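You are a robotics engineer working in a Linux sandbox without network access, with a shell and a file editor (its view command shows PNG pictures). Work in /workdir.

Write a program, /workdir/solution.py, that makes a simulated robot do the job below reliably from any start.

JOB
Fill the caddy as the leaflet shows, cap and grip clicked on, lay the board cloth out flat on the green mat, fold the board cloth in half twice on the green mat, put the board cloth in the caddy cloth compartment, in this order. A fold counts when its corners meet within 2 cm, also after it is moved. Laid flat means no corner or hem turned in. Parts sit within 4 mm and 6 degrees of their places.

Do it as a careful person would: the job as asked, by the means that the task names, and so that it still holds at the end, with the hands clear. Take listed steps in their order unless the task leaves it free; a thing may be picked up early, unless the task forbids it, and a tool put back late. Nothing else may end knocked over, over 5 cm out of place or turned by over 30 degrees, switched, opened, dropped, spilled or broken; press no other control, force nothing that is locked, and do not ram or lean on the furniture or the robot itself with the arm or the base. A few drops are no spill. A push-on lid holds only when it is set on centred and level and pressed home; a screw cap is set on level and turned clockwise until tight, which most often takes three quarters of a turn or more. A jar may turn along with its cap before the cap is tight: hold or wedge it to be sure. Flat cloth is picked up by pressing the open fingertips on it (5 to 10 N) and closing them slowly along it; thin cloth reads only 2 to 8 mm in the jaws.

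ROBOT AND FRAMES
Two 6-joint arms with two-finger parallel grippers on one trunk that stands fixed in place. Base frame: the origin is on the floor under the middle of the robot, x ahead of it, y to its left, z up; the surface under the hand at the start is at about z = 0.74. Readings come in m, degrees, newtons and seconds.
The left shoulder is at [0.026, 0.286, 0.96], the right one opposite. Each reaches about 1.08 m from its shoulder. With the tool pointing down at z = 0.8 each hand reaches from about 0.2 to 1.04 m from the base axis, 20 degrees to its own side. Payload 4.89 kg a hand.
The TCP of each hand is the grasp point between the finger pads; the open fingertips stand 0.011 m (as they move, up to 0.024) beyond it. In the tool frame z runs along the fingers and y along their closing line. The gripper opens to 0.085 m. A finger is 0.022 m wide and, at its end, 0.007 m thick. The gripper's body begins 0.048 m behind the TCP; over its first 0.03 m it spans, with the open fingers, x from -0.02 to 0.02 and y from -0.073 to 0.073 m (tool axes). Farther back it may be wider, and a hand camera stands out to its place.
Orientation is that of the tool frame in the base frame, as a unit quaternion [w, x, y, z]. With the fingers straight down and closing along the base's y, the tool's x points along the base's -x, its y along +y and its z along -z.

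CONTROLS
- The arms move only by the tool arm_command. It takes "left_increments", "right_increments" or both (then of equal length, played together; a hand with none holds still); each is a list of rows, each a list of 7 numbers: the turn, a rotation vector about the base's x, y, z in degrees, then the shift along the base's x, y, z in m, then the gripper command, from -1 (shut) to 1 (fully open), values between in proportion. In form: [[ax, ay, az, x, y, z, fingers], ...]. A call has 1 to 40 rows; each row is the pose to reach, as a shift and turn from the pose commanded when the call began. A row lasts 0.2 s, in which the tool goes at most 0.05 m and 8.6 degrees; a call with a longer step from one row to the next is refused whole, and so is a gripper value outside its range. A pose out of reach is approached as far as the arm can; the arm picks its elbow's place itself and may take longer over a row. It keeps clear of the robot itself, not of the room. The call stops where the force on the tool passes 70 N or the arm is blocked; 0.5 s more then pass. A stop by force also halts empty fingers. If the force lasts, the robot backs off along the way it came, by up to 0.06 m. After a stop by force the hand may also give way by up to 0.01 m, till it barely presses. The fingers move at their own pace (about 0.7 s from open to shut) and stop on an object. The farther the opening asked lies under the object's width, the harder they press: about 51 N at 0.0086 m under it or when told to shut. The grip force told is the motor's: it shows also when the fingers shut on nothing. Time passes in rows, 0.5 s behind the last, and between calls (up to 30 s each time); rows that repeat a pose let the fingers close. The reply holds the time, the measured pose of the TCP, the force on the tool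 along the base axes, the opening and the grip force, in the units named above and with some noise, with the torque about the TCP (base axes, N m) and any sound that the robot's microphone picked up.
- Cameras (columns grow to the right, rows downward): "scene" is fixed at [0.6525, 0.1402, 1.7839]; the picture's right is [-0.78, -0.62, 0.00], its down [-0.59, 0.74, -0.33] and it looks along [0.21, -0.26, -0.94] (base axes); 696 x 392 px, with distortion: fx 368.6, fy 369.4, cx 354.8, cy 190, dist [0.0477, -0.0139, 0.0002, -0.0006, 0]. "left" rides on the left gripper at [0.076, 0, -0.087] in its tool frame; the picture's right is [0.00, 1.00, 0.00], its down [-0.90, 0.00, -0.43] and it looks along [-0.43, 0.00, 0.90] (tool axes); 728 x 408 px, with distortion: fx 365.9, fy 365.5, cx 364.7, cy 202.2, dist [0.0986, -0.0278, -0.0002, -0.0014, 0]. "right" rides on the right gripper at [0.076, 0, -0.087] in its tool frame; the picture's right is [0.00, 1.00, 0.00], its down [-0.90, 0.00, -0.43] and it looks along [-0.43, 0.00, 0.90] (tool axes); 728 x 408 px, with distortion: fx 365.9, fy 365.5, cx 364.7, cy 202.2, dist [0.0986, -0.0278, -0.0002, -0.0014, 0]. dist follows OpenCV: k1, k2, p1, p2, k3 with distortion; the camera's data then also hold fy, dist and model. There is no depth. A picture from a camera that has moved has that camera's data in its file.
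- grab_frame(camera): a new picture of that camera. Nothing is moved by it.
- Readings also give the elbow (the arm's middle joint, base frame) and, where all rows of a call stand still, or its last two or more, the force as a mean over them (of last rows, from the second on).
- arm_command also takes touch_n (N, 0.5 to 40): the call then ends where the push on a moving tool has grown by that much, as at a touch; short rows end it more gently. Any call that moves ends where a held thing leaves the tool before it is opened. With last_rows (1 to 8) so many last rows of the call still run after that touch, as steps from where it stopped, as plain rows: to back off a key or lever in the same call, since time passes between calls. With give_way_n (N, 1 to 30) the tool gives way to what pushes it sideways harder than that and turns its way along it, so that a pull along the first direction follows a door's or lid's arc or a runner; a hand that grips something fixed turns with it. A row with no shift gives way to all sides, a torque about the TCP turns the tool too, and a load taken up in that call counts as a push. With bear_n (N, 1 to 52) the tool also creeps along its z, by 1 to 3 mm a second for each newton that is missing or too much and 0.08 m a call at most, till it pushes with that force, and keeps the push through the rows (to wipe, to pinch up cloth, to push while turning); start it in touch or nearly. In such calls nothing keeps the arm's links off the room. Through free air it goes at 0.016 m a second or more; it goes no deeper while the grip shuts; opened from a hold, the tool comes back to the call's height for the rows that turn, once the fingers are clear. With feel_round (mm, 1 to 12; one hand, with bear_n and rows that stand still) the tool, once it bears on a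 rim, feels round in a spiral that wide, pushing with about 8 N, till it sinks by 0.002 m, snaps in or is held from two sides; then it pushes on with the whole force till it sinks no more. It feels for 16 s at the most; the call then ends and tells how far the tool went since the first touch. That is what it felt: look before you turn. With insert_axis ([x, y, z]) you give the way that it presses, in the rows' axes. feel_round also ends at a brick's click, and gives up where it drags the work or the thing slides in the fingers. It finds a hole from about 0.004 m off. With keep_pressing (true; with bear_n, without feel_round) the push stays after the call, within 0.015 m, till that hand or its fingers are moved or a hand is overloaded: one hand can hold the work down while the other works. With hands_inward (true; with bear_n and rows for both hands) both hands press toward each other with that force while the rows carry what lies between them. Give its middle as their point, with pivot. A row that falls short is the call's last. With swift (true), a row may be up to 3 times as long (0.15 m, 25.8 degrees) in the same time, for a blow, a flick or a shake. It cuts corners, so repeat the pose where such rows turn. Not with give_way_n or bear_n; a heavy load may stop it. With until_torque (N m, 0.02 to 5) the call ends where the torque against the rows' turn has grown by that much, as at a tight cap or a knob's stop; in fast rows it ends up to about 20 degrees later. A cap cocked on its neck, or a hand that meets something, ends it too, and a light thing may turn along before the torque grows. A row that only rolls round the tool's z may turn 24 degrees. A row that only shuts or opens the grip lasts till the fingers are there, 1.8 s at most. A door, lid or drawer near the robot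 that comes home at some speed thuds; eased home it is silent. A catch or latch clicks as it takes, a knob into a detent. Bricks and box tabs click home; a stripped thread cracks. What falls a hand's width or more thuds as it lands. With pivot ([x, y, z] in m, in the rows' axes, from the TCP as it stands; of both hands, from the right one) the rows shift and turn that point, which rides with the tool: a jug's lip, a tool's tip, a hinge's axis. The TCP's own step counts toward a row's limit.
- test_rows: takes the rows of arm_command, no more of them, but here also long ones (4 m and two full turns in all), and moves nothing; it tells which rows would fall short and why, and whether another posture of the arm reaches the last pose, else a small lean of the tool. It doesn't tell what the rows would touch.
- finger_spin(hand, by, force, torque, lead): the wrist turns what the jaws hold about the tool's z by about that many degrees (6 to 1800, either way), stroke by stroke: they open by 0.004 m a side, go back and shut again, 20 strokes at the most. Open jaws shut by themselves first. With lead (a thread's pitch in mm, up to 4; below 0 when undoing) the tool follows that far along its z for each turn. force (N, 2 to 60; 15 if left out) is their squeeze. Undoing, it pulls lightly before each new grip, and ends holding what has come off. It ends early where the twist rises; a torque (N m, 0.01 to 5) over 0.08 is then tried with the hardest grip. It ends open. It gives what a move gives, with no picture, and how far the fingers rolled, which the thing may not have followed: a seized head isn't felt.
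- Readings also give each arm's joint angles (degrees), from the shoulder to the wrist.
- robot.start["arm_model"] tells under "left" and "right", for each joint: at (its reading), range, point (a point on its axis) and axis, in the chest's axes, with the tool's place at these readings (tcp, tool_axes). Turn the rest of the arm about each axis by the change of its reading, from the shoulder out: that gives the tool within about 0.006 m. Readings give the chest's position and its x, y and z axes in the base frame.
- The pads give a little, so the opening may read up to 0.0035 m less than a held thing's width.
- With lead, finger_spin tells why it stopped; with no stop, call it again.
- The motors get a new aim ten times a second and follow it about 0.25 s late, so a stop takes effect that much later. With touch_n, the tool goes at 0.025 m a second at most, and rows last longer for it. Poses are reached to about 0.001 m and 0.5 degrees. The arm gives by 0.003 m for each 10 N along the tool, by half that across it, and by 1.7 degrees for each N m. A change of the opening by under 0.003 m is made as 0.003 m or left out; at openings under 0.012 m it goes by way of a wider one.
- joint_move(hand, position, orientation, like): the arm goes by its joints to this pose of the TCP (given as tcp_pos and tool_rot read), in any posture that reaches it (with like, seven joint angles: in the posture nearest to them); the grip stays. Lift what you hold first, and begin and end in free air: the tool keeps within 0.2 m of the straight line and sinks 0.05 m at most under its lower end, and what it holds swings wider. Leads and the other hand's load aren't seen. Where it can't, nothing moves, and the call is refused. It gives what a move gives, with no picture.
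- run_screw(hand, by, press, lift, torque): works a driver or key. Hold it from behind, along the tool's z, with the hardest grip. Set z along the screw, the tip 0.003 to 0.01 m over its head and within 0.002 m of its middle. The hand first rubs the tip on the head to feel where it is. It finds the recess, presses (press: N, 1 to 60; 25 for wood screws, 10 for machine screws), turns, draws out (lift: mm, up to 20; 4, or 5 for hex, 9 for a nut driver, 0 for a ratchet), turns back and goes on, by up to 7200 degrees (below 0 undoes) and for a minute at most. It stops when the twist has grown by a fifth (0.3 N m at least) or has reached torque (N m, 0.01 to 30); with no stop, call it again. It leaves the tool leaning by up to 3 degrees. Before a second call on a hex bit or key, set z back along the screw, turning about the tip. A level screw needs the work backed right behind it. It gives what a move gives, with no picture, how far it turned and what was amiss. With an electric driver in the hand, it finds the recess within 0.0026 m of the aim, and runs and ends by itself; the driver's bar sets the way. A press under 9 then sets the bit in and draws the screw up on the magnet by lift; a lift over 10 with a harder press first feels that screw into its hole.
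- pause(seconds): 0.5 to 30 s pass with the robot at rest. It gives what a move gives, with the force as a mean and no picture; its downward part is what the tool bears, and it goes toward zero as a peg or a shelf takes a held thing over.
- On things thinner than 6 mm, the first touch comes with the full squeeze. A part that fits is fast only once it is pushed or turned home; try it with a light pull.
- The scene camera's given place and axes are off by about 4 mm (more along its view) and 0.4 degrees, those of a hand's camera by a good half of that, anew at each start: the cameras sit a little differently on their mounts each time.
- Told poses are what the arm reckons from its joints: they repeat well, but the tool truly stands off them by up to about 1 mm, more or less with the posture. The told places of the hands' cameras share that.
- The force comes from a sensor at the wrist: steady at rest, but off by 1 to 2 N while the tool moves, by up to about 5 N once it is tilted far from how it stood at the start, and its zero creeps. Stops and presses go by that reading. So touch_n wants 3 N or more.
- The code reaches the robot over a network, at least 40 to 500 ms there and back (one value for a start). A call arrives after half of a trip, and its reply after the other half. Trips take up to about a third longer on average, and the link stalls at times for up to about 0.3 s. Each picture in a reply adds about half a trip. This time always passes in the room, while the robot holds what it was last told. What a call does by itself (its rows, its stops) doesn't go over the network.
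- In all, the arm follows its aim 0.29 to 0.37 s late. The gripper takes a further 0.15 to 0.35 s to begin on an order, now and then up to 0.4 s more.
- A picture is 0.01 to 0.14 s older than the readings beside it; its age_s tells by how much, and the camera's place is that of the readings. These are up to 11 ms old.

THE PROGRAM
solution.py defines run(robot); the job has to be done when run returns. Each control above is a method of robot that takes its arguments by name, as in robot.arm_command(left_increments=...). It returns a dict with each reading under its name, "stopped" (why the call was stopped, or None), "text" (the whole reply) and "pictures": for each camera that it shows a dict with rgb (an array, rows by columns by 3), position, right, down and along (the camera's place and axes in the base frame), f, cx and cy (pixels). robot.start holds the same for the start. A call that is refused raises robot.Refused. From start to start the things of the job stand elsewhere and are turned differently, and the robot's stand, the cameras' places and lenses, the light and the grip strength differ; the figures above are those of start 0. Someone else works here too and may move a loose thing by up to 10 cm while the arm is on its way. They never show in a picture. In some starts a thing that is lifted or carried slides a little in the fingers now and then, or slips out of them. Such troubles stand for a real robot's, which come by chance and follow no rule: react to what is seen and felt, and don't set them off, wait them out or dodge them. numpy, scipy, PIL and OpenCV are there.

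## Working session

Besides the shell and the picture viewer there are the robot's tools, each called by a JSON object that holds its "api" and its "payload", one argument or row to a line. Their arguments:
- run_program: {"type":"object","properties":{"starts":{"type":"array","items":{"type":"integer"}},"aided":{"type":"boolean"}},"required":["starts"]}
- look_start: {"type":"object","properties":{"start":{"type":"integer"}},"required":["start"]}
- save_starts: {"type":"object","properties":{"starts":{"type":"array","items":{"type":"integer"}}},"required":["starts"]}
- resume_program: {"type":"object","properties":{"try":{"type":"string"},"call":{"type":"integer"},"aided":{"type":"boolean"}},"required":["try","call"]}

Start 0 reads:
time: 0.0
left_tcp_pos: [0.6239, 0.1405, 0.9881]
left_tool_rot: [0.0, 0.0, 1.0, 0.0]
left_force: [0.0, 0.0, 0.0]
left_wrist_torque: [0.0, 0.0, 0.0]
left_finger_gap: 0.0852
left_grasp_force: 0.2
left_joint angles: [14.1, 19.9, 0.0, 89.4, 109.3, 90.0, 14.1]
left_elbow: [0.1993, 0.378, 1.36]
right_tcp_pos: [0.6165, -0.4072, 1.0199]
right_tool_rot: [0.001, 0.0, 1.0, 0.0]
right_force: [0.0, 0.0, 0.0]
right_wrist_torque: [0.0, 0.0, 0.0]
right_finger_gap: 0.0852
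right_grasp_force: 0.1
right_joint angles: [-12.6, 9.0, 0.0, 98.6, 107.6, 90.0, -12.6]
right_elbow: [0.1261, -0.4281, 1.3799]
chest position: [0.0, 0.0001, 0.96]
chest axes: [[1.0, 0.0, 0.0], [0.0, 1.0, 0.0], [0.0, 0.0, 1.0]]
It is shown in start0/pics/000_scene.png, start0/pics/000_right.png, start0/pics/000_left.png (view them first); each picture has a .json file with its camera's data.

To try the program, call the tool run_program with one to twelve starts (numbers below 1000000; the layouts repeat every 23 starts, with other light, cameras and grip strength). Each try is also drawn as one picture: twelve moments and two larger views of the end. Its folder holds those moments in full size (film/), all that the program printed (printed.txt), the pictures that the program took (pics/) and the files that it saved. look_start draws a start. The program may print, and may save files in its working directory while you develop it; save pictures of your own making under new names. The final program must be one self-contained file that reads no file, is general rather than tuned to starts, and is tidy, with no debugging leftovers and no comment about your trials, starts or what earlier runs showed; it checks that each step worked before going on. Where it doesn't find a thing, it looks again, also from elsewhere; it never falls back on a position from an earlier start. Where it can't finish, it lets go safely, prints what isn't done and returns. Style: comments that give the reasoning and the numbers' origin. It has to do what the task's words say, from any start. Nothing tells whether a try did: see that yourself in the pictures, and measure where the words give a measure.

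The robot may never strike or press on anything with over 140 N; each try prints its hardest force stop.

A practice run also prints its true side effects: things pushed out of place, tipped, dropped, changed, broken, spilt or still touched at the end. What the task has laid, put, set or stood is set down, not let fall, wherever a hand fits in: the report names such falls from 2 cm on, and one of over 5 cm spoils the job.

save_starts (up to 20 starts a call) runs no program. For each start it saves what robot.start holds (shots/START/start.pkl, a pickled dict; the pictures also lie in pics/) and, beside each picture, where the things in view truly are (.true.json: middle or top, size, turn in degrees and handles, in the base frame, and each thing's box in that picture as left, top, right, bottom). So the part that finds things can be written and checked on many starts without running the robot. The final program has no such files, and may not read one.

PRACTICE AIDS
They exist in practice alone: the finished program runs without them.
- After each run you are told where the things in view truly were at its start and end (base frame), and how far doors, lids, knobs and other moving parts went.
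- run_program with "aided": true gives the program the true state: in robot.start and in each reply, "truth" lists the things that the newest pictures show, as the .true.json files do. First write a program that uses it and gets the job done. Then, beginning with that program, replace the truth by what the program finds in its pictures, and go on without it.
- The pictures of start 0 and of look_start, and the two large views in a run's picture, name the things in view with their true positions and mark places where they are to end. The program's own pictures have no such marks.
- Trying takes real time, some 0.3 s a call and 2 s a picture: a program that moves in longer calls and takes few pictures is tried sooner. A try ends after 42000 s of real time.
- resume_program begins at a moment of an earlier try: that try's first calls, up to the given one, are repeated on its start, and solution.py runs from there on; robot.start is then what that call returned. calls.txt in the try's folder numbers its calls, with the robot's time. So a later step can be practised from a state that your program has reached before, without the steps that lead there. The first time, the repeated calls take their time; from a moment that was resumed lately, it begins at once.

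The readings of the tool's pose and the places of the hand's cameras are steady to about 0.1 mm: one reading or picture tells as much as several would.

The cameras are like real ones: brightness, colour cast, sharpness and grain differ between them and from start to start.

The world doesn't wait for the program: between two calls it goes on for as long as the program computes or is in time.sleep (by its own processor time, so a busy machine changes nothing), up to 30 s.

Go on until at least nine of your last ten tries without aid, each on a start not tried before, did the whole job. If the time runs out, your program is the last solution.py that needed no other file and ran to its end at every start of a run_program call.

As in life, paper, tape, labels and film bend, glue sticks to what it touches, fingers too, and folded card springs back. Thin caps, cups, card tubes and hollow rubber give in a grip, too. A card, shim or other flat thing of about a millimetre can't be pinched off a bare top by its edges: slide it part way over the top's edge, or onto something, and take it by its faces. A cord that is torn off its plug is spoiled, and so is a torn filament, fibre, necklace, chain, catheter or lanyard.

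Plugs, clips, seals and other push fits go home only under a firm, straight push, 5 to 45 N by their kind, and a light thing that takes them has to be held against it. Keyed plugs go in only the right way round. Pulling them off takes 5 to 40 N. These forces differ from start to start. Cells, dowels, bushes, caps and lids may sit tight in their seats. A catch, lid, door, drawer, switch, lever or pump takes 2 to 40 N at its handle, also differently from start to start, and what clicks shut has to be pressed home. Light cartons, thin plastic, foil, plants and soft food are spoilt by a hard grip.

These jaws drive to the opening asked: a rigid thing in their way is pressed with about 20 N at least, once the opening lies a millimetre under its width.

```bash
cd /workdir; ls -laR . | head -50; cat start0/pics/*.json; nproc; free -g; python3 -c "import cv2, scipy, numpy; print(cv2.__version__, scipy.__version__, numpy.__version__)"
```

```text
.:
total 16
drwxr-xr-x  4 agent agent 4096 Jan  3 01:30 .
drwxr-xr-x 22 root  root  4096 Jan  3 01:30 ..
drwxr-xr-x  2 agent agent 4096 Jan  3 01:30 pics
drwxr-xr-x  3 agent agent 4096 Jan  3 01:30 start0

./pics:
total 8
drwxr-xr-x 2 agent agent 4096 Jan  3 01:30 .
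drwxr-xr-x 4 agent agent 4096 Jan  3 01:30 ..

./start0:
total 12
drwxr-xr-x 3 agent agent 4096 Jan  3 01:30 .
drwxr-xr-x 4 agent agent 4096 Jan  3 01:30 ..
drwxr-xr-x 2 agent agent 4096 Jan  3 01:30 pics

./start0/pics:
total 1052
drwxr-xr-x 2 agent agent   4096 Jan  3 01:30 .
drwxr-xr-x 3 agent agent   4096 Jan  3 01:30 ..
-rw-r--r-- 1 agent agent    275 Jan  1  1970 000_left.json
-rw-r--r-- 1 agent agent 313342 Jan  1  1970 000_left.png
-rw-r--r-- 1 agent agent    278 Jan  1  1970 000_right.json
-rw-r--r-- 1 agent agent 385656 Jan  1  1970 000_right.png
-rw-r--r-- 1 agent agent    278 Jan  1  1970 000_scene.json
-rw-r--r-- 1 agent agent 352147 Jan  1  1970 000_scene.png
{"position": [0.547, 0.139, 1.0754], "right": [-0.0011, 1.0, -0.0012], "down": [0.9028, 0.0015, 0.4301], "along": [0.4301, -0.0006, -0.9028], "f": 365.9, "cx": 364.7, "cy": 202.2, "fy": 365.5, "dist": [0.0986, -0.0278, -0.0002, -0.0014, 0], "model": "radial", "age_s": 0.043}{"position": [0.5397, -0.4071, 1.1066], "right": [-0.0021, 1.0, -0.0016], "down": [0.9023, 0.0026, 0.4311], "along": [0.4311, -0.0006, -0.9023], "f": 365.9, "cx": 364.7, "cy": 202.2, "fy": 365.5, "dist": [0.0986, -0.0278, -0.0002, -0.0014, 0], "model": "radial", "age_s": 0.045}{"position": [0.6525, 0.1402, 1.7839], "right": [-0.7837, -0.6212, 0.0], "down": [-0.5854, 0.7386, -0.3344], "along": [0.2077, -0.2621, -0.9424], "f": 368.6, "cx": 354.8, "cy": 190.0, "fy": 369.4, "dist": [0.0477, -0.0139, 0.0002, -0.0006, 0], "model": "radial", "age_s": 0.043}2
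               total        used        free      shared  buff/cache   available
Mem:               3           0           3           0           0           3
Swap:              0           0           0
4.12.0 1.16.1 2.3.5
```

View /workdir/start0/pics/000_scene.png

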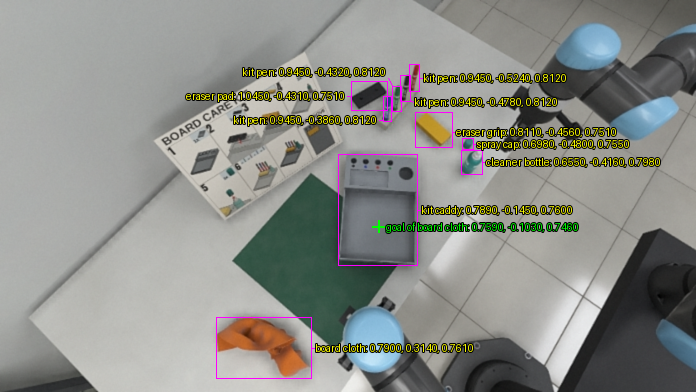

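View /workdir/start0/pics/000_left.png

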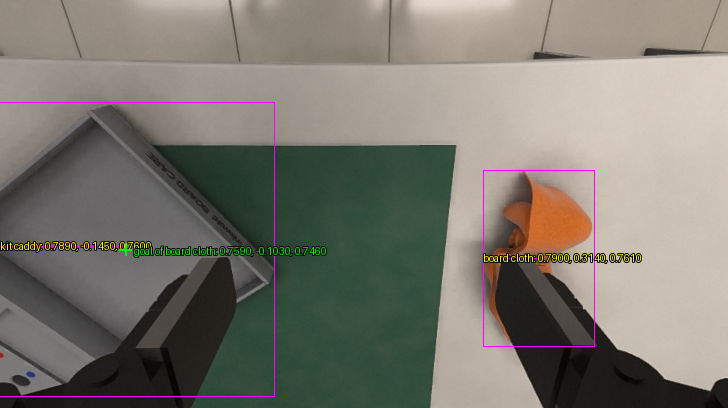

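View /workdir/start0/pics/000_right.png

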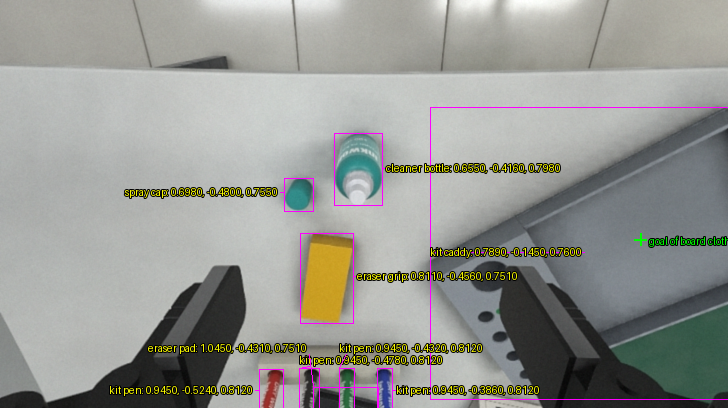

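{"api": "save_starts", "payload": {
  "starts": [0,1,2,3,4,5,6,7,8,9,10,11,12,13,14,15,16,17,18,19]
}}

```text
shots/0: start.pkl, pics/000_scene.true.json, pics/000_right.true.json, pics/000_left.true.json
shots/1: start.pkl, pics/000_scene.true.json, pics/000_right.true.json, pics/000_left.true.json
shots/2: start.pkl, pics/000_scene.true.json, pics/000_right.true.json, pics/000_left.true.json
shots/3: start.pkl, pics/000_scene.true.json, pics/000_right.true.json, pics/000_left.true.json
shots/4: start.pkl, pics/000_scene.true.json, pics/000_right.true.json, pics/000_left.true.json
shots/5: start.pkl, pics/000_scene.true.json, pics/000_right.true.json, pics/000_left.true.json
shots/6: start.pkl, pics/000_scene.true.json, pics/000_right.true.json, pics/000_left.true.json
shots/7: start.pkl, pics/000_scene.true.json, pics/000_right.true.json, pics/000_left.true.json
shots/8: start.pkl, pics/000_scene.true.json, pics/000_right.true.json, pics/000_left.true.json
shots/9: start.pkl, pics/000_scene.true.json, pics/000_right.true.json, pics/000_left.true.json
shots/10: start.pkl, pics/000_scene.true.json, pics/000_right.true.json, pics/000_left.true.json
shots/11: start.pkl, pics/000_scene.true.json, pics/000_right.true.json, pics/000_left.true.json
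shots/12: start.pkl, pics/000_scene.true.json, pics/000_right.true.json, pics/000_left.true.json
shots/13: start.pkl, pics/000_scene.true.json, pics/000_right.true.json, pics/000_left.true.json
shots/14: start.pkl, pics/000_scene.true.json, pics/000_right.true.json, pics/000_left.true.json
shots/15: start.pkl, pics/000_scene.true.json, pics/000_right.true.json, pics/000_left.true.json
shots/16: start.pkl, pics/000_scene.true.json, pics/000_right.true.json, pics/000_left.true.json
shots/17: start.pkl, pics/000_scene.true.json, pics/000_right.true.json, pics/000_left.true.json
shots/18: start.pkl, pics/000_scene.true.json, pics/000_right.true.json, pics/000_left.true.json
shots/19: start.pkl, pics/000_scene.true.json, pics/000_right.true.json, pics/000_left.true.json
```

{"api": "look_start", "payload": {
  "start": 1
}}

```text
time: 0.0
left_tcp_pos: [0.5261, 0.1936, 1.0579]
left_tool_rot: [0.0, 0.0, 1.0, 0.0]
left_force: [0.0, 0.0, 0.0]
left_wrist_torque: [0.0, 0.0, 0.0]
left_finger_gap: 0.0851
left_grasp_force: 0.1
left_joint angles: [10.9, 2.4, 0.0, 100.1, 102.5, 90.0, 10.9]
left_elbow: [0.0759, 0.41, 1.385]
right_tcp_pos: [0.4, -0.6271, 1.0487]
right_tool_rot: [0.0, 0.0, 1.0, 0.0]
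right_force: [0.0, 0.0, 0.0]
right_wrist_torque: [0.0, 0.0, 0.0]
right_finger_gap: 0.0851
right_grasp_force: 0.1
right_joint angles: [-51.0, -14.9, 0.0, 116.7, 101.8, 90.0, -51.0]
right_elbow: [-0.003, -0.3309, 1.3711]
chest position: [0.0002, 0.0001, 0.96]
chest axes: [[1.0, 0.0, 0.0], [0.0, 1.0, 0.0], [0.0, 0.0, 1.0]]
pictures: runs/002_start1/pics/000_scene.png, runs/002_start1/pics/000_right.png, runs/002_start1/pics/000_left.png
```

```bash
cd /workdir; ls shots/0 shots/0/pics; cat shots/0/pics/000_scene.true.json; echo; python3 -c "
import pickle
s=pickle.load(open('shots/0/start.pkl','rb'))
for k,v in s.items():
    if k=='pictures':
        for c,p in v.items(): print(c,{a:(b if a!='rgb' else b.shape) for a,b in p.items()})
    else: print(k,':',v)
"
```

```text
shots/0:
pics
start.pkl

shots/0/pics:
000_left.json
000_left.png
000_left.true.json
000_right.json
000_right.png
000_right.true.json
000_scene.json
000_scene.png
000_scene.true.json
{"time_s": 0.0, "things": [{"name": "kit caddy", "centre": [0.789, -0.145, 0.76], "size": [0.21, 0.312, 0.036], "yaw": -145.0, "tilt": 1, "foot_top_z": [0.74, 0.779], "box": [338, 154, 417, 265]}, {"name": "kit pen", "centre": [0.945, -0.478, 0.812], "size": [0.016, 0.016, 0.134], "yaw": -90.0, "tilt": 0, "foot_top_z": [0.745, 0.879], "box": [400, 75, 410, 101]}, {"name": "kit pen", "centre": [0.945, -0.386, 0.812], "size": [0.016, 0.016, 0.134], "yaw": -90.0, "tilt": 0, "foot_top_z": [0.745, 0.879], "box": [383, 96, 391, 121]}, {"name": "kit pen", "centre": [0.945, -0.524, 0.812], "size": [0.016, 0.016, 0.134], "yaw": -90.0, "tilt": 0, "foot_top_z": [0.745, 0.879], "box": [409, 64, 419, 91]}, {"name": "kit pen", "centre": [0.945, -0.432, 0.812], "size": [0.016, 0.016, 0.134], "yaw": -90.0, "tilt": 0, "foot_top_z": [0.745,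 0.879], "box": [392, 86, 401, 111]}, {"name": "cleaner bottle", "centre": [0.655, -0.416, 0.798], "size": [0.04, 0.04, 0.116], "yaw": 12.0, "tilt": 0, "foot_top_z": [0.74, 0.856], "box": [461, 150, 482, 174]}, {"name": "eraser pad", "centre": [1.045, -0.431, 0.751], "size": [0.109, 0.047, 0.023], "yaw": 72.0, "tilt": 0, "foot_top_z": [0.74, 0.763], "box": [351, 81, 387, 110]}, {"name": "spray cap", "centre": [0.698, -0.48, 0.755], "size": [0.025, 0.025, 0.03], "yaw": 83.0, "tilt": 0, "foot_top_z": [0.74, 0.77], "box": [462, 138, 473, 149]}, {"name": "eraser grip", "centre": [0.811, -0.456, 0.751], "size": [0.109, 0.047, 0.022], "yaw": -10.0, "tilt": 0, "foot_top_z": [0.74, 0.762], "box": [415, 112, 452, 147]}, {"name": "board cloth", "centre": [0.79, 0.314, 0.761], "corners": [[0.885, 0.412, 0.741], [0.676, 0.291, 0.743], [0.739, 0.26, 0.794], [0.893, 0.321, 0.757]], "top_z": 0.808, "own_corners": [[0.676, 0.291, 0.743], [0.779, 0.32, 0.741], [0.885, 0.412, 0.741], [0.739, 0.26, 0.794]], "lies_open": 0.2, "box": [216, 317, 311, 378]}, {"name": "green mat", "top": [0.835, 0.058, 0.742], "size": [0.334, 0.366], "yaw": -90.0}, {"name": "caddy cloth compartment", "top": [0.759, -0.103, 0.746], "size": [0.2, 0.198], "yaw": -145.0}]}
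stopped : None
text : time: 0.0
left_tcp_pos: [0.6239, 0.1405, 0.9881]
left_tool_rot: [0.0, 0.0, 1.0, 0.0]
left_force: [0.0, 0.0, 0.0]
left_wrist_torque: [0.0, 0.0, 0.0]
left_finger_gap: 0.0852
left_grasp_force: 0.2
left_joint angles: [14.1, 19.9, 0.0, 89.4, 109.3, 90.0, 14.1]
left_elbow: [0.1993, 0.378, 1.36]
right_tcp_pos: [0.6165, -0.4072, 1.0199]
right_tool_rot: [0.001, 0.0, 1.0, 0.0]
right_force: [0.0, 0.0, 0.0]
right_wrist_torque: [0.0, 0.0, 0.0]
right_finger_gap: 0.0852
right_grasp_force: 0.1
right_joint angles: [-12.6, 9.0, 0.0, 98.6, 107.6, 90.0, -12.6]
right_elbow: [0.1261, -0.4281, 1.3799]
chest position: [0.0, 0.0001, 0.96]
chest axes: [[1.0, 0.0, 0.0], [0.0, 1.0, 0.0], [0.0, 0.0, 1.0]]
time : 0.0
left_tcp_pos : [0.6239, 0.1405, 0.9881]
left_tool_rot : [0.0, 0.0, 1.0, 0.0]
left_force : [0.0, 0.0, 0.0]
left_wrist_torque : [0.0, 0.0, 0.0]
left_finger_gap : 0.0852
left_grasp_force : 0.2
left_joint angles : [14.1, 19.9, 0.0, 89.4, 109.3, 90.0, 14.1]
left_elbow : [0.1993, 0.378, 1.36]
right_tcp_pos : [0.6165, -0.4072, 1.0199]
right_tool_rot : [0.001, 0.0, 1.0, 0.0]
right_force : [0.0, 0.0, 0.0]
right_wrist_torque : [0.0, 0.0, 0.0]
right_finger_gap : 0.0852
right_grasp_force : 0.1
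right_joint angles : [-12.6, 9.0, 0.0, 98.6, 107.6, 90.0, -12.6]
right_elbow : [0.1261, -0.4281, 1.3799]
chest position : [0.0, 0.0001, 0.96]
chest axes : [[1.0, 0.0, 0.0], [0.0, 1.0, 0.0], [0.0, 0.0, 1.0]]
scene {'position': array([0.6525, 0.1402, 1.7839]), 'right': array([-0.7837, -0.6212,  0.    ]), 'down': array([-0.5854,  0.7386, -0.3344]), 'along': array([ 0.2077, -0.2621, -0.9424]), 'f': 368.6, 'cx': 354.8, 'cy': 190.0, 'fy': 369.4, 'dist': array([ 0.0477, -0.0139,  0.0002, -0.0006,  0.    ]), 'model': 'radial', 'age_s': 0.043, 'rgb': (392, 696, 3)}
right {'position': array([ 0.5397, -0.4071,  1.1066]), 'right': array([-0.0021,  1.    , -0.0016]), 'down': array([0.9023, 0.0026, 0.4311]), 'along': array([ 4.311e-01, -6.000e-04, -9.023e-01]), 'f': 365.9, 'cx': 364.7, 'cy': 202.2, 'fy': 365.5, 'dist': array([ 0.0986, -0.0278, -0.0002, -0.0014,  0.    ]), 'model': 'radial', 'age_s': 0.045, 'rgb': (408, 728, 3)}
left {'position': array([0.547 , 0.139 , 1.0754]), 'right': array([-0.0011,  1.    , -0.0012]), 'down': array([0.9028, 0.0015, 0.4301]), 'along': array([ 4.301e-01, -6.000e-04, -9.028e-01]), 'f': 365.9, 'cx': 364.7, 'cy': 202.2, 'fy': 365.5, 'dist': array([ 0.0986, -0.0278, -0.0002, -0.0014,  0.    ]), 'model': 'radial', 'age_s': 0.043, 'rgb': (408, 728, 3)}
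arm_model : {'left': {'at': [14.07, 19.92, 0.0, 89.38, 109.3, 90.01, 14.08], 'range': [[-170.0, 170.0], [-95.0, 112.0], [0.0, 0.0], [2.0, 164.0], [-66.0, 273.0], [-170.0, 170.0], [-175.0, 175.0]], 'point': [[0.06, 0.42, 0.0], [0.0264, 0.2861, 0.0], [0.0264, 0.2861, 0.0], [0.1988, 0.378, 0.3996], [0.5577, 0.288, 0.27], [0.5268, 0.1648, 0.27], [0.6238, 0.1405, 0.17]], 'axis': [[0.0, 0.0, -1.0], [0.2432, 0.97, 0.0], [0.0, 0.0, 0.0], [0.2432, 0.97, 0.0], [-0.2432, -0.97, 0.0], [0.97, -0.2432, 0.0], [0.0, -0.0001, 1.0]], 'slides': [False, False, False, False, False, False, False], 'tcp': [0.6238, 0.1405, 0.0279], 'tool_axes': [[-1.0, -0.0002, 0.0], [-0.0002, 1.0, 0.0001], [0.0, 0.0001, -1.0]]}, 'right': {'at': [-12.6, 8.96, 0.0, 98.55, 107.59, 90.01, -12.65], 'range': [[-170.0, 170.0], [-95.0, 112.0], [0.0, 0.0], [2.0, 164.0], [-66.0, 273.0], [-170.0, 170.0], [-175.0, 175.0]], 'point': [[0.06, -0.42, 0.0], [0.0901, -0.2853, 0.0], [0.0901, -0.2853, 0.0], [0.1261, -0.4276, 0.4198], [0.4909, -0.5092, 0.3019], [0.5187, -0.3852, 0.3019], [0.6164, -0.4071, 0.202]], 'axis': [[0.0, 0.0, 1.0], [0.2182, 0.9759, 0.0], [0.0, 0.0, 0.0], [0.2182, 0.9759, 0.0], [-0.2182, -0.9759, 0.0], [-0.9759, 0.2182, -0.0014], [0.0013, -0.0004, -1.0]], 'slides': [False, False, False, False, False, False, False], 'tcp': [0.6166, -0.4071, 0.0599], 'tool_axes': [[-1.0, -0.0008, -0.0013], [-0.0008, 1.0, -0.0004], [0.0013, -0.0004, -1.0]]}}
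```

{"api": "save_starts", "payload": {
  "starts": [20,21,22]
}}

```text
shots/20: start.pkl, pics/000_scene.true.json, pics/000_right.true.json, pics/000_left.true.json
shots/21: start.pkl, pics/000_scene.true.json, pics/000_right.true.json, pics/000_left.true.json
shots/22: start.pkl, pics/000_scene.true.json, pics/000_right.true.json, pics/000_left.true.json
```

View /workdir/runs/002_start1/pics/000_scene.png

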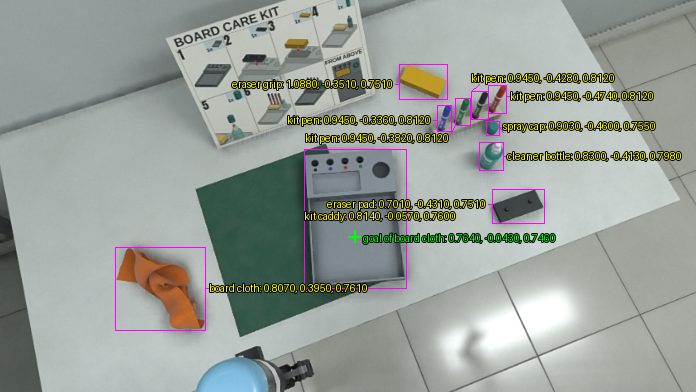

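```bash
cd /workdir; mkdir -p dev; cat > dev/sheet.py <<'E'
import pickle, json, numpy as np, cv2
ims=[]
for i in range(23):
    s=pickle.load(open(f'shots/{i}/start.pkl','rb'))
    im=s['pictures']['scene']['rgb'][:,:,::-1].copy()
    cv2.putText(im,str(i),(5,25),0,0.8,(0,0,255),2)
    ims.append(im)
    print(i,im.shape,'cam',s['pictures']['scene']['position'],'L',s['left_tcp_pos'],'R',s['right_tcp_pos'], s['pictures']['left']['rgb'].shape, s['pictures']['left']['f'], s['pictures']['scene']['f'])
    T=json.load(open(f'shots/{i}/pics/000_scene.true.json'))['things']
    for t in T:
        if t['name']=='board cloth': print('    ',t['name'],t['centre'],t['lies_open'],t['top_z'])
        else: print('    ',t['name'],t.get('centre',t.get('top')),t['size'],t['yaw'])
H=max(i.shape[0] for i in ims); W=max(i.shape[1] for i in ims)
ims=[cv2.copyMakeBorder(i,0,H-i.shape[0],0,W-i.shape[1],0) for i in ims]
ims.append(np.zeros_like(ims[0]))
for k in range(4):
    a=ims[k*6:k*6+6]
    cv2.imwrite(f'dev/sheet{k}.png',np.vstack([np.hstack(a[j*2:j*2+2]) for j in range(3)]))
E
python3 dev/sheet.py
```

```text
0 (392, 696, 3) cam [0.6525 0.1402 1.7839] L [0.6239, 0.1405, 0.9881] R [0.6165, -0.4072, 1.0199] (408, 728, 3) 365.9 368.6
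     kit caddy [0.789, -0.145, 0.76] [0.21, 0.312, 0.036] -145.0
     kit pen [0.945, -0.478, 0.812] [0.016, 0.016, 0.134] -90.0
     kit pen [0.945, -0.386, 0.812] [0.016, 0.016, 0.134] -90.0
     kit pen [0.945, -0.524, 0.812] [0.016, 0.016, 0.134] -90.0
     kit pen [0.945, -0.432, 0.812] [0.016, 0.016, 0.134] -90.0
     cleaner bottle [0.655, -0.416, 0.798] [0.04, 0.04, 0.116] 12.0
     eraser pad [1.045, -0.431, 0.751] [0.109, 0.047, 0.023] 72.0
     spray cap [0.698, -0.48, 0.755] [0.025, 0.025, 0.03] 83.0
     eraser grip [0.811, -0.456, 0.751] [0.109, 0.047, 0.022] -10.0
     board cloth [0.79, 0.314, 0.761] 0.2 0.808
     green mat [0.835, 0.058, 0.742] [0.334, 0.366] -90.0
     caddy cloth compartment [0.759, -0.103, 0.746] [0.2, 0.198] -145.0
1 (392, 696, 3) cam [0.5073 0.0549 1.97  ] L [0.5261, 0.1936, 1.0579] R [0.4, -0.6271, 1.0487] (408, 728, 3) 365.9 530.9
     kit caddy [0.814, -0.057, 0.76] [0.21, 0.312, 0.036] -106.0
     kit pen [0.945, -0.428, 0.812] [0.016, 0.016, 0.134] -90.0
     kit pen [0.945, -0.336, 0.812] [0.016, 0.016, 0.134] -90.0
     kit pen [0.945, -0.474, 0.812] [0.016, 0.016, 0.134] -90.0
     kit pen [0.945, -0.382, 0.812] [0.016, 0.016, 0.134] -90.0
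     cleaner bottle [0.83, -0.413, 0.798] [0.04, 0.04, 0.116] 84.0
     eraser pad [0.701, -0.431, 0.751] [0.109, 0.047, 0.023] -91.0
     spray cap [0.903, -0.46, 0.755] [0.025, 0.025, 0.03] 94.0
     eraser grip [1.088, -0.351, 0.751] [0.109, 0.047, 0.022] 43.0
     board cloth [0.807, 0.395, 0.761] 0.2 0.81
     green mat [0.835, 0.108, 0.742] [0.334, 0.366] -90.0
     caddy cloth compartment [0.764, -0.043, 0.746] [0.2, 0.198] -106.0
2 (392, 696, 3) cam [0.6008 0.0138 1.8671] L [0.6095, 0.202, 1.0867] R [0.7066, -0.3758, 1.0402] (408, 728, 3) 365.9 483.9
     kit caddy [0.76, -0.118, 0.759] [0.21, 0.312, 0.036] -177.0
     kit pen [0.945, -0.428, 0.812] [0.016, 0.016, 0.134] -90.0
     kit pen [0.945, -0.336, 0.812] [0.016, 0.016, 0.134] -90.0
     kit pen [0.945, -0.474, 0.812] [0.016, 0.016, 0.134] -90.0
     kit pen [0.945, -0.382, 0.812] [0.016, 0.016, 0.134] -90.0
     cleaner bottle [0.968, -0.253, 0.798] [0.04, 0.04, 0.116] -42.0
     eraser pad [0.825, -0.399, 0.751] [0.109, 0.047, 0.023] -119.0
     spray cap [1.024, -0.455, 0.755] [0.025, 0.025, 0.03] 141.0
     eraser grip [0.737, -0.581, 0.751] [0.109, 0.047, 0.022] 166.0
     board cloth [0.87, 0.356, 0.76] 0.23 0.801
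     green mat [0.835, 0.108, 0.742] [0.334, 0.366] -90.0
     caddy cloth compartment [0.758, -0.066, 0.746] [0.2, 0.198] -177.0
3 (392, 696, 3) cam [ 0.4734 -0.3931  1.9035] L [0.6655, 0.2655, 1.0651] R [0.4155, -0.5986, 0.9903] (408, 728, 3) 365.9 461.5
     kit caddy [0.765, -0.004, 0.76] [0.21, 0.312, 0.036] -161.0
     kit pen [0.945, -0.328, 0.812] [0.016, 0.016, 0.134] -90.0
     kit pen [0.945, -0.236, 0.812] [0.016, 0.016, 0.134] -90.0
     kit pen [0.945, -0.374, 0.812] [0.016, 0.016, 0.134] -90.0
     kit pen [0.945, -0.282, 0.812] [0.016, 0.016, 0.134] -90.0
     cleaner bottle [0.837, -0.258, 0.798] [0.04, 0.04, 0.116] -160.0
     eraser pad [0.697, -0.271, 0.751] [0.109, 0.047, 0.023] -45.0
     spray cap [1.033, -0.386, 0.755] [0.025, 0.025, 0.03] -31.0
     eraser grip [0.875, -0.49, 0.751] [0.109, 0.047, 0.022] -152.0
     board cloth [0.877, 0.426, 0.759] 0.26 0.79
     green mat [0.835, 0.208, 0.742] [0.334, 0.366] -90.0
     caddy cloth compartment [0.748, 0.046, 0.746] [0.2, 0.198] -161.0
4 (392, 696, 3) cam [0.5844 0.0232 1.8297] L [0.5972, 0.1958, 1.074] R [0.6576, -0.2825, 1.0686] (408, 728, 3) 365.9 470.2
     kit caddy [0.798, -0.118, 0.759] [0.21, 0.312, 0.036] -111.0
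     kit pen [0.945, -0.428, 0.812] [0.016, 0.016, 0.134] -90.0
     kit pen [0.945, -0.336, 0.812] [0.016, 0.016, 0.134] -90.0
     kit pen [0.945, -0.474, 0.812] [0.016, 0.016, 0.134] -90.0
     kit pen [0.945, -0.382, 0.812] [0.016, 0.016, 0.134] -90.0
     cleaner bottle [0.866, -0.329, 0.798] [0.04, 0.04, 0.116] -16.0
     eraser pad [0.85, -0.508, 0.751] [0.109, 0.047, 0.023] -65.0
     spray cap [1.013, -0.329, 0.755] [0.025, 0.025, 0.03] 27.0
     eraser grip [0.757, -0.37, 0.751] [0.109, 0.047, 0.022] -161.0
     board cloth [0.825, 0.334, 0.761] 0.2 0.814
     green mat [0.835, 0.108, 0.742] [0.334, 0.366] -90.0
     caddy cloth compartment [0.75, -0.1, 0.746] [0.2, 0.198] -111.0
5 (392, 696, 3) cam [ 0.4966 -0.2678  1.9334] L [0.5556, 0.0697, 1.0859] R [0.3647, -0.674, 1.0816] (408, 728, 3) 365.9 508.3
     kit caddy [0.852, -0.216, 0.759] [0.21, 0.312, 0.036] 103.0
     kit pen [0.945, -0.528, 0.812] [0.016, 0.016, 0.134] -90.0
     kit pen [0.945, -0.436, 0.812] [0.016, 0.016, 0.134] -90.0
     kit pen [0.945, -0.574, 0.812] [0.016, 0.016, 0.134] -90.0
     kit pen [0.945, -0.482, 0.812] [0.016, 0.016, 0.134] -90.0
     cleaner bottle [0.652, -0.519, 0.798] [0.04, 0.04, 0.116] 86.0
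     eraser pad [0.814, -0.468, 0.751] [0.109, 0.047, 0.023] 1.0
     spray cap [0.998, -0.539, 0.755] [0.025, 0.025, 0.03] -129.0
     eraser grip [0.866, -0.66, 0.751] [0.109, 0.047, 0.022] -68.0
     board cloth [0.836, 0.192, 0.763] 0.22 0.809
     green mat [0.835, 0.008, 0.742] [0.334, 0.366] -90.0
     caddy cloth compartment [0.903, -0.204, 0.746] [0.2, 0.198] 103.0
6 (392, 696, 3) cam [0.5905 0.0721 1.8625] L [0.5935, 0.1711, 0.9974] R [0.5952, -0.3523, 1.0461] (408, 728, 3) 365.9 473.4
     kit caddy [0.814, -0.053, 0.76] [0.21, 0.312, 0.036] -120.0
     kit pen [0.945, -0.428, 0.812] [0.016, 0.016, 0.134] -90.0
     kit pen [0.945, -0.336, 0.812] [0.016, 0.016, 0.134] -90.0
     kit pen [0.945, -0.474, 0.812] [0.016, 0.016, 0.134] -90.0
     kit pen [0.945, -0.382, 0.812] [0.016, 0.016, 0.134] -90.0
     cleaner bottle [1.032, -0.283, 0.798] [0.04, 0.04, 0.116] 111.0
     eraser pad [1.009, -0.597, 0.751] [0.109, 0.047, 0.023] -135.0
     spray cap [0.739, -0.352, 0.755] [0.025, 0.025, 0.03] 40.0
     eraser grip [0.786, -0.541, 0.751] [0.109, 0.047, 0.022] -32.0
     board cloth [0.824, 0.338, 0.76] 0.2 0.815
     green mat [0.835, 0.108, 0.742] [0.334, 0.366] -90.0
     caddy cloth compartment [0.769, -0.026, 0.746] [0.2, 0.198] -120.0
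7 (392, 696, 3) cam [ 0.4609 -0.2596  1.9381] L [0.661, 0.2351, 1.0691] R [0.3918, -0.6385, 1.0244] (408, 728, 3) 365.9 530.9
     kit caddy [0.852, -0.168, 0.758] [0.21, 0.312, 0.036] 89.0
     kit pen [0.945, -0.428, 0.812] [0.016, 0.016, 0.134] -90.0
     kit pen [0.945, -0.336, 0.812] [0.016, 0.016, 0.134] -90.0
     kit pen [0.945, -0.474, 0.812] [0.016, 0.016, 0.134] -90.0
     kit pen [0.945, -0.382, 0.812] [0.016, 0.016, 0.134] -90.0
     cleaner bottle [0.76, -0.556, 0.798] [0.04, 0.04, 0.116] 147.0
     eraser pad [0.667, -0.383, 0.751] [0.109, 0.047, 0.023] -44.0
     spray cap [0.872, -0.501, 0.755] [0.025, 0.025, 0.03] 79.0
     eraser grip [0.817, -0.414, 0.751] [0.109, 0.047, 0.022] -89.0
     board cloth [0.788, 0.344, 0.759] 0.26 0.797
     green mat [0.835, 0.108, 0.742] [0.334, 0.366] -90.0
     caddy cloth compartment [0.904, -0.169, 0.744] [0.2, 0.198] 89.0
8 (392, 696, 3) cam [0.5734 0.084  1.7834] L [0.6427, 0.2589, 1.0887] R [0.6345, -0.4225, 1.0508] (408, 728, 3) 365.9 435.7
     kit caddy [0.857, -0.108, 0.76] [0.21, 0.312, 0.036] -107.0
     kit pen [0.945, -0.478, 0.812] [0.016, 0.016, 0.134] -90.0
     kit pen [0.945, -0.386, 0.812] [0.016, 0.016, 0.134] -90.0
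     kit pen [0.945, -0.524, 0.812] [0.016, 0.016, 0.134] -90.0
     kit pen [0.945, -0.432, 0.812] [0.016, 0.016, 0.134] -90.0
     cleaner bottle [1.132, -0.404, 0.798] [0.04, 0.04, 0.116] -61.0
     eraser pad [0.755, -0.52, 0.751] [0.109, 0.047, 0.023] 29.0
     spray cap [1.059, -0.447, 0.755] [0.025, 0.025, 0.03] 28.0
     eraser grip [0.825, -0.339, 0.751] [0.109, 0.047, 0.022] -177.0
     board cloth [0.848, 0.242, 0.762] 0.25 0.801
     green mat [0.835, 0.058, 0.742] [0.334, 0.366] -90.0
     caddy cloth compartment [0.807, -0.093, 0.746] [0.2, 0.198] -107.0
9 (392, 696, 3) cam [ 0.473  -0.1593  2.1819] L [0.5524, 0.0943, 1.0666] R [0.4777, -0.37, 1.029] (408, 728, 3) 365.9 530.9
     kit caddy [0.881, -0.304, 0.758] [0.21, 0.312, 0.036] -89.0
     kit pen [0.945, -0.528, 0.812] [0.016, 0.016, 0.134] -90.0
     kit pen [0.945, -0.436, 0.812] [0.016, 0.016, 0.134] -90.0
     kit pen [0.945, -0.574, 0.812] [0.016, 0.016, 0.134] -90.0
     kit pen [0.945, -0.482, 0.812] [0.016, 0.016, 0.134] -90.0
     cleaner bottle [0.956, -0.623, 0.798] [0.04, 0.04, 0.116] 35.0
     eraser pad [0.653, -0.49, 0.751] [0.109, 0.047, 0.023] -156.0
     spray cap [1.027, -0.49, 0.755] [0.025, 0.025, 0.03] 69.0
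     eraser grip [0.789, -0.506, 0.751] [0.109, 0.047, 0.022] -138.0
     board cloth [0.882, 0.263, 0.758] 0.3 0.798
     green mat [0.835, 0.008, 0.742] [0.334, 0.366] -90.0
     caddy cloth compartment [0.829, -0.305, 0.744] [0.2, 0.198] -89.0
10 (392, 696, 3) cam [ 0.521  -0.1882  1.9461] L [0.5279, 0.1901, 1.0502] R [0.3954, -0.6332, 0.9913] (408, 728, 3) 365.9 530.9
     kit caddy [0.822, -0.1, 0.76] [0.21, 0.312, 0.036] -106.0
     kit pen [0.945, -0.428, 0.812] [0.016, 0.016, 0.134] -90.0
     kit pen [0.945, -0.336, 0.812] [0.016, 0.016, 0.134] -90.0
     kit pen [0.945, -0.474, 0.812] [0.016, 0.016, 0.134] -90.0
     kit pen [0.945, -0.382, 0.812] [0.016, 0.016, 0.134] -90.0
     cleaner bottle [1.066, -0.397, 0.798] [0.04, 0.04, 0.116] -2.0
     eraser pad [0.779, -0.343, 0.751] [0.109, 0.047, 0.023] 131.0
     spray cap [0.922, -0.547, 0.755] [0.025, 0.025, 0.03] 94.0
     eraser grip [0.724, -0.5, 0.751] [0.109, 0.047, 0.022] -1.0
     board cloth [0.864, 0.332, 0.757] 0.27 0.793
     green mat [0.835, 0.108, 0.742] [0.334, 0.366] -90.0
     caddy cloth compartment [0.772, -0.085, 0.746] [0.2, 0.198] -106.0
11 (392, 696, 3) cam [ 0.5754 -0.3853  1.9446] L [0.5429, 0.1406, 1.0572] R [0.4008, -0.638, 1.0384] (408, 728, 3) 365.9 476.9
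     kit caddy [0.781, -0.127, 0.76] [0.21, 0.312, 0.036] 167.0
     kit pen [0.945, -0.428, 0.812] [0.016, 0.016, 0.134] -90.0
     kit pen [0.945, -0.336, 0.812] [0.016, 0.016, 0.134] -90.0
     kit pen [0.945, -0.474, 0.812] [0.016, 0.016, 0.134] -90.0
     kit pen [0.945, -0.382, 0.812] [0.016, 0.016, 0.134] -90.0
     cleaner bottle [0.87, -0.523, 0.798] [0.04, 0.04, 0.116] -34.0
     eraser pad [0.756, -0.466, 0.751] [0.109, 0.047, 0.023] 89.0
     spray cap [0.966, -0.162, 0.755] [0.025, 0.025, 0.03] -58.0
     eraser grip [1.066, -0.376, 0.751] [0.109, 0.047, 0.022] -135.0
     board cloth [0.834, 0.303, 0.76] 0.23 0.801
     green mat [0.835, 0.108, 0.742] [0.334, 0.366] -90.0
     caddy cloth compartment [0.793, -0.076, 0.746] [0.2, 0.198] 167.0
12 (392, 696, 3) cam [0.7231 0.5755 1.4622] L [0.55, 0.106, 1.0525] R [0.5315, -0.3189, 0.9998] (408, 728, 3) 365.9 371.0
     kit caddy [0.853, -0.157, 0.76] [0.21, 0.312, 0.036] 156.0
     kit pen [0.945, -0.478, 0.812] [0.016, 0.016, 0.134] -90.0
     kit pen [0.945, -0.386, 0.812] [0.016, 0.016, 0.134] -90.0
     kit pen [0.945, -0.524, 0.812] [0.016, 0.016, 0.134] -90.0
     kit pen [0.945, -0.432, 0.812] [0.016, 0.016, 0.134] -90.0
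     cleaner bottle [1.102, -0.404, 0.798] [0.04, 0.04, 0.116] 13.0
     eraser pad [0.718, -0.5, 0.751] [0.109, 0.047, 0.023] -18.0
     spray cap [0.838, -0.606, 0.755] [0.025, 0.025, 0.03] 59.0
     eraser grip [0.686, -0.398, 0.751] [0.109, 0.047, 0.022] -14.0
     board cloth [0.832, 0.259, 0.759] 0.21 0.806
     green mat [0.835, 0.058, 0.742] [0.334, 0.366] -90.0
     caddy cloth compartment [0.874, -0.11, 0.746] [0.2, 0.198] 156.0
13 (392, 696, 3) cam [0.6254 0.1426 1.8188] L [0.6224, 0.2234, 1.0224] R [0.6304, -0.2703, 1.0861] (408, 728, 3) 365.9 426.2
     kit caddy [0.765, -0.077, 0.76] [0.21, 0.312, 0.036] -157.0
     kit pen [0.945, -0.428, 0.812] [0.016, 0.016, 0.134] -90.0
     kit pen [0.945, -0.336, 0.812] [0.016, 0.016, 0.134] -90.0
     kit pen [0.945, -0.474, 0.812] [0.016, 0.016, 0.134] -90.0
     kit pen [0.945, -0.382, 0.812] [0.016, 0.016, 0.134] -90.0
     cleaner bottle [0.974, -0.558, 0.798] [0.04, 0.04, 0.116] 176.0
     eraser pad [0.7, -0.323, 0.751] [0.109, 0.047, 0.023] -18.0
     spray cap [0.797, -0.525, 0.755] [0.025, 0.025, 0.03] -133.0
     eraser grip [0.837, -0.413, 0.751] [0.109, 0.047, 0.022] 146.0
     board cloth [0.836, 0.305, 0.762] 0.19 0.822
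     green mat [0.835, 0.108, 0.742] [0.334, 0.366] -90.0
     caddy cloth compartment [0.744, -0.029, 0.746] [0.2, 0.198] -157.0
14 (392, 696, 3) cam [ 0.4989 -0.0875  1.9372] L [0.508, 0.237, 1.0702] R [0.3989, -0.6336, 1.0063] (408, 728, 3) 365.9 530.9
     kit caddy [0.879, -0.101, 0.76] [0.21, 0.312, 0.036] 162.0
     kit pen [0.945, -0.428, 0.812] [0.016, 0.016, 0.134] -90.0
     kit pen [0.945, -0.336, 0.812] [0.016, 0.016, 0.134] -90.0
     kit pen [0.945, -0.474, 0.812] [0.016, 0.016, 0.134] -90.0
     kit pen [0.945, -0.382, 0.812] [0.016, 0.016, 0.134] -90.0
     cleaner bottle [0.699, -0.504, 0.798] [0.04, 0.04, 0.116] -116.0
     eraser pad [0.641, -0.366, 0.751] [0.109, 0.047, 0.023] 87.0
     spray cap [1.026, -0.375, 0.755] [0.025, 0.025, 0.03] 13.0
     eraser grip [0.819, -0.423, 0.751] [0.109, 0.047, 0.022] 100.0
     board cloth [0.777, 0.317, 0.756] 0.28 0.787
     green mat [0.835, 0.108, 0.742] [0.334, 0.366] -90.0
     caddy cloth compartment [0.896, -0.052, 0.746] [0.2, 0.198] 162.0
15 (392, 696, 3) cam [ 0.3641 -0.1769  2.2747] L [0.6249, 0.2921, 1.0056] R [0.3959, -0.6248, 1.0474] (408, 728, 3) 365.9 530.9
     kit caddy [0.804, -0.075, 0.76] [0.21, 0.312, 0.036] -117.0
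     kit pen [0.945, -0.428, 0.812] [0.016, 0.016, 0.134] -90.0
     kit pen [0.945, -0.336, 0.812] [0.016, 0.016, 0.134] -90.0
     kit pen [0.945, -0.474, 0.812] [0.016, 0.016, 0.134] -90.0
     kit pen [0.945, -0.382, 0.812] [0.016, 0.016, 0.134] -90.0
     cleaner bottle [1.066, -0.413, 0.798] [0.04, 0.04, 0.116] -94.0
     eraser pad [0.724, -0.311, 0.751] [0.109, 0.047, 0.023] 73.0
     spray cap [0.892, -0.27, 0.755] [0.025, 0.025, 0.03] 34.0
     eraser grip [0.875, -0.367, 0.751] [0.109, 0.047, 0.022] 83.0
     board cloth [0.864, 0.303, 0.761] 0.2 0.802
     green mat [0.835, 0.108, 0.742] [0.334, 0.366] -90.0
     caddy cloth compartment [0.758, -0.052, 0.746] [0.2, 0.198] -117.0
16 (392, 696, 3) cam [0.5086 0.1009 1.7933] L [0.5386, 0.2487, 1.0843] R [0.5654, -0.3194, 1.0274] (408, 728, 3) 365.9 476.3
     kit caddy [0.861, -0.049, 0.76] [0.21, 0.312, 0.036] -146.0
     kit pen [0.945, -0.428, 0.812] [0.016, 0.016, 0.134] -90.0
     kit pen [0.945, -0.336, 0.812] [0.016, 0.016, 0.134] -90.0
     kit pen [0.945, -0.474, 0.812] [0.016, 0.016, 0.134] -90.0
     kit pen [0.945, -0.382, 0.812] [0.016, 0.016, 0.134] -90.0
     cleaner bottle [1.096, -0.428, 0.798] [0.04, 0.04, 0.116] 85.0
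     eraser pad [0.708, -0.369, 0.751] [0.109, 0.047, 0.023] -89.0
     spray cap [1.03, -0.331, 0.755] [0.025, 0.025, 0.03] 135.0
     eraser grip [0.734, -0.497, 0.751] [0.109, 0.047, 0.022] -98.0
     board cloth [0.871, 0.356, 0.758] 0.26 0.797
     green mat [0.835, 0.108, 0.742] [0.334, 0.366] -90.0
     caddy cloth compartment [0.832, -0.006, 0.747] [0.2, 0.198] -146.0
17 (392, 696, 3) cam [ 0.5212 -0.076   1.9376] L [0.5421, 0.1431, 1.0155] R [0.379, -0.6598, 1.0514] (408, 728, 3) 365.9 530.9
     kit caddy [0.802, -0.192, 0.759] [0.21, 0.312, 0.036] -113.0
     kit pen [0.945, -0.478, 0.812] [0.016, 0.016, 0.134] -90.0
     kit pen [0.945, -0.386, 0.812] [0.016, 0.016, 0.134] -90.0
     kit pen [0.945, -0.524, 0.812] [0.016, 0.016, 0.134] -90.0
     kit pen [0.945, -0.432, 0.812] [0.016, 0.016, 0.134] -90.0
     cleaner bottle [0.94, -0.602, 0.798] [0.04, 0.04, 0.116] -160.0
     eraser pad [0.636, -0.46, 0.751] [0.109, 0.047, 0.023] 87.0
     spray cap [0.831, -0.431, 0.755] [0.025, 0.025, 0.03] -4.0
     eraser grip [0.78, -0.587, 0.751] [0.109, 0.047, 0.022] 138.0
     board cloth [0.86, 0.245, 0.763] 0.19 0.829
     green mat [0.835, 0.058, 0.742] [0.334, 0.366] -90.0
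     caddy cloth compartment [0.755, -0.171, 0.745] [0.2, 0.198] -113.0
18 (392, 696, 3) cam [ 0.5561 -0.1748  1.9693] L [0.5404, 0.1493, 1.0449] R [0.3724, -0.6352, 1.0534] (408, 728, 3) 365.9 530.9
     kit caddy [0.794, -0.119, 0.759] [0.21, 0.312, 0.036] -112.0
     kit pen [0.945, -0.428, 0.812] [0.016, 0.016, 0.134] -90.0
     kit pen [0.945, -0.336, 0.812] [0.016, 0.016, 0.134] -90.0
     kit pen [0.945, -0.474, 0.812] [0.016, 0.016, 0.134] -90.0
     kit pen [0.945, -0.382, 0.812] [0.016, 0.016, 0.134] -90.0
     cleaner bottle [1.045, -0.321, 0.798] [0.04, 0.04, 0.116] -108.0
     eraser pad [0.74, -0.369, 0.751] [0.109, 0.047, 0.023] 91.0
     spray cap [1.022, -0.413, 0.755] [0.025, 0.025, 0.03] -68.0
     eraser grip [0.854, -0.412, 0.751] [0.109, 0.047, 0.022] -12.0
     board cloth [0.842, 0.327, 0.762] 0.19 0.822
     green mat [0.835, 0.108, 0.742] [0.334, 0.366] -90.0
     caddy cloth compartment [0.746, -0.099, 0.746] [0.2, 0.198] -112.0
19 (392, 696, 3) cam [0.5403 0.1451 1.8232] L [0.5222, 0.204, 1.012] R [0.5266, -0.336, 1.0906] (408, 728, 3) 365.9 440.0
     kit caddy [0.745, -0.111, 0.76] [0.21, 0.312, 0.036] -170.0
     kit pen [0.945, -0.428, 0.812] [0.016, 0.016, 0.134] -90.0
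     kit pen [0.945, -0.336, 0.812] [0.016, 0.016, 0.134] -90.0
     kit pen [0.945, -0.474, 0.812] [0.016, 0.016, 0.134] -90.0
     kit pen [0.945, -0.382, 0.812] [0.016, 0.016, 0.134] -90.0
     cleaner bottle [0.865, -0.376, 0.798] [0.04, 0.04, 0.116] -69.0
     eraser pad [1.04, -0.467, 0.751] [0.109, 0.047, 0.023] -120.0
     spray cap [0.687, -0.394, 0.755] [0.025, 0.025, 0.03] 105.0
     eraser grip [0.77, -0.488, 0.751] [0.109, 0.047, 0.022] 153.0
     board cloth [0.833, 0.367, 0.76] 0.22 0.8
     green mat [0.835, 0.108, 0.742] [0.334, 0.366] -90.0
     caddy cloth compartment [0.735, -0.06, 0.746] [0.2, 0.198] -170.0
20 (392, 696, 3) cam [ 0.4889 -0.0931  1.9736] L [0.6526, 0.2412, 1.0008] R [0.3855, -0.6253, 1.0708] (408, 728, 3) 365.9 530.9
     kit caddy [0.876, -0.032, 0.76] [0.21, 0.312, 0.036] -152.0
     kit pen [0.945, -0.428, 0.812] [0.016, 0.016, 0.134] -90.0
     kit pen [0.945, -0.336, 0.812] [0.016, 0.016, 0.134] -90.0
     kit pen [0.945, -0.474, 0.812] [0.016, 0.016, 0.134] -90.0
     kit pen [0.945, -0.382, 0.812] [0.016, 0.016, 0.134] -90.0
     cleaner bottle [1.022, -0.536, 0.798] [0.04, 0.04, 0.116] -98.0
     eraser pad [0.681, -0.345, 0.751] [0.109, 0.047, 0.023] 91.0
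     spray cap [0.875, -0.475, 0.755] [0.025, 0.025, 0.03] 24.0
     eraser grip [0.797, -0.384, 0.751] [0.109, 0.047, 0.022] 154.0
     board cloth [0.835, 0.378, 0.76] 0.21 0.804
     green mat [0.835, 0.108, 0.742] [0.334, 0.366] -90.0
     caddy cloth compartment [0.852, 0.015, 0.747] [0.2, 0.198] -152.0
21 (392, 696, 3) cam [ 0.4131 -0.3093  1.8949] L [0.542, 0.1419, 1.0434] R [0.3778, -0.6562, 0.9916] (408, 728, 3) 365.9 530.9
     kit caddy [0.804, -0.158, 0.759] [0.21, 0.312, 0.036] -97.0
     kit pen [0.945, -0.478, 0.812] [0.016, 0.016, 0.134] -90.0
     kit pen [0.945, -0.386, 0.812] [0.016, 0.016, 0.134] -90.0
     kit pen [0.945, -0.524, 0.812] [0.016, 0.016, 0.134] -90.0
     kit pen [0.945, -0.432, 0.812] [0.016, 0.016, 0.134] -90.0
     cleaner bottle [1.039, -0.176, 0.798] [0.04, 0.04, 0.116] 113.0
     eraser pad [0.782, -0.405, 0.751] [0.109, 0.047, 0.023] 174.0
     spray cap [0.745, -0.338, 0.755] [0.025, 0.025, 0.03] -43.0
     eraser grip [0.836, -0.644, 0.751] [0.109, 0.047, 0.022] -23.0
     board cloth [0.867, 0.278, 0.762] 0.21 0.814
     green mat [0.835, 0.058, 0.742] [0.334, 0.366] -90.0
     caddy cloth compartment [0.753, -0.151, 0.746] [0.2, 0.198] -97.0
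22 (392, 696, 3) cam [ 0.3982 -0.1823  1.957 ] L [0.5937, 0.2187, 1.048] R [0.3972, -0.6257, 1.0952] (408, 728, 3) 365.9 530.9
     kit caddy [0.828, -0.1, 0.76] [0.21, 0.312, 0.036] -70.0
     kit pen [0.945, -0.428, 0.812] [0.016, 0.016, 0.134] -90.0
     kit pen [0.945, -0.336, 0.812] [0.016, 0.016, 0.134] -90.0
     kit pen [0.945, -0.474, 0.812] [0.016, 0.016, 0.134] -90.0
     kit pen [0.945, -0.382, 0.812] [0.016, 0.016, 0.134] -90.0
     cleaner bottle [0.842, -0.543, 0.798] [0.04, 0.04, 0.116] -91.0
     eraser pad [0.645, -0.319, 0.751] [0.109, 0.047, 0.023] 151.0
     spray cap [0.68, -0.435, 0.755] [0.025, 0.025, 0.03] 51.0
     eraser grip [0.831, -0.327, 0.751] [0.109, 0.047, 0.022] -60.0
     board cloth [0.815, 0.403, 0.761] 0.2 0.797
     green mat [0.835, 0.108, 0.742] [0.334, 0.366] -90.0
     caddy cloth compartment [0.779, -0.118, 0.745] [0.2, 0.198] -70.0
```

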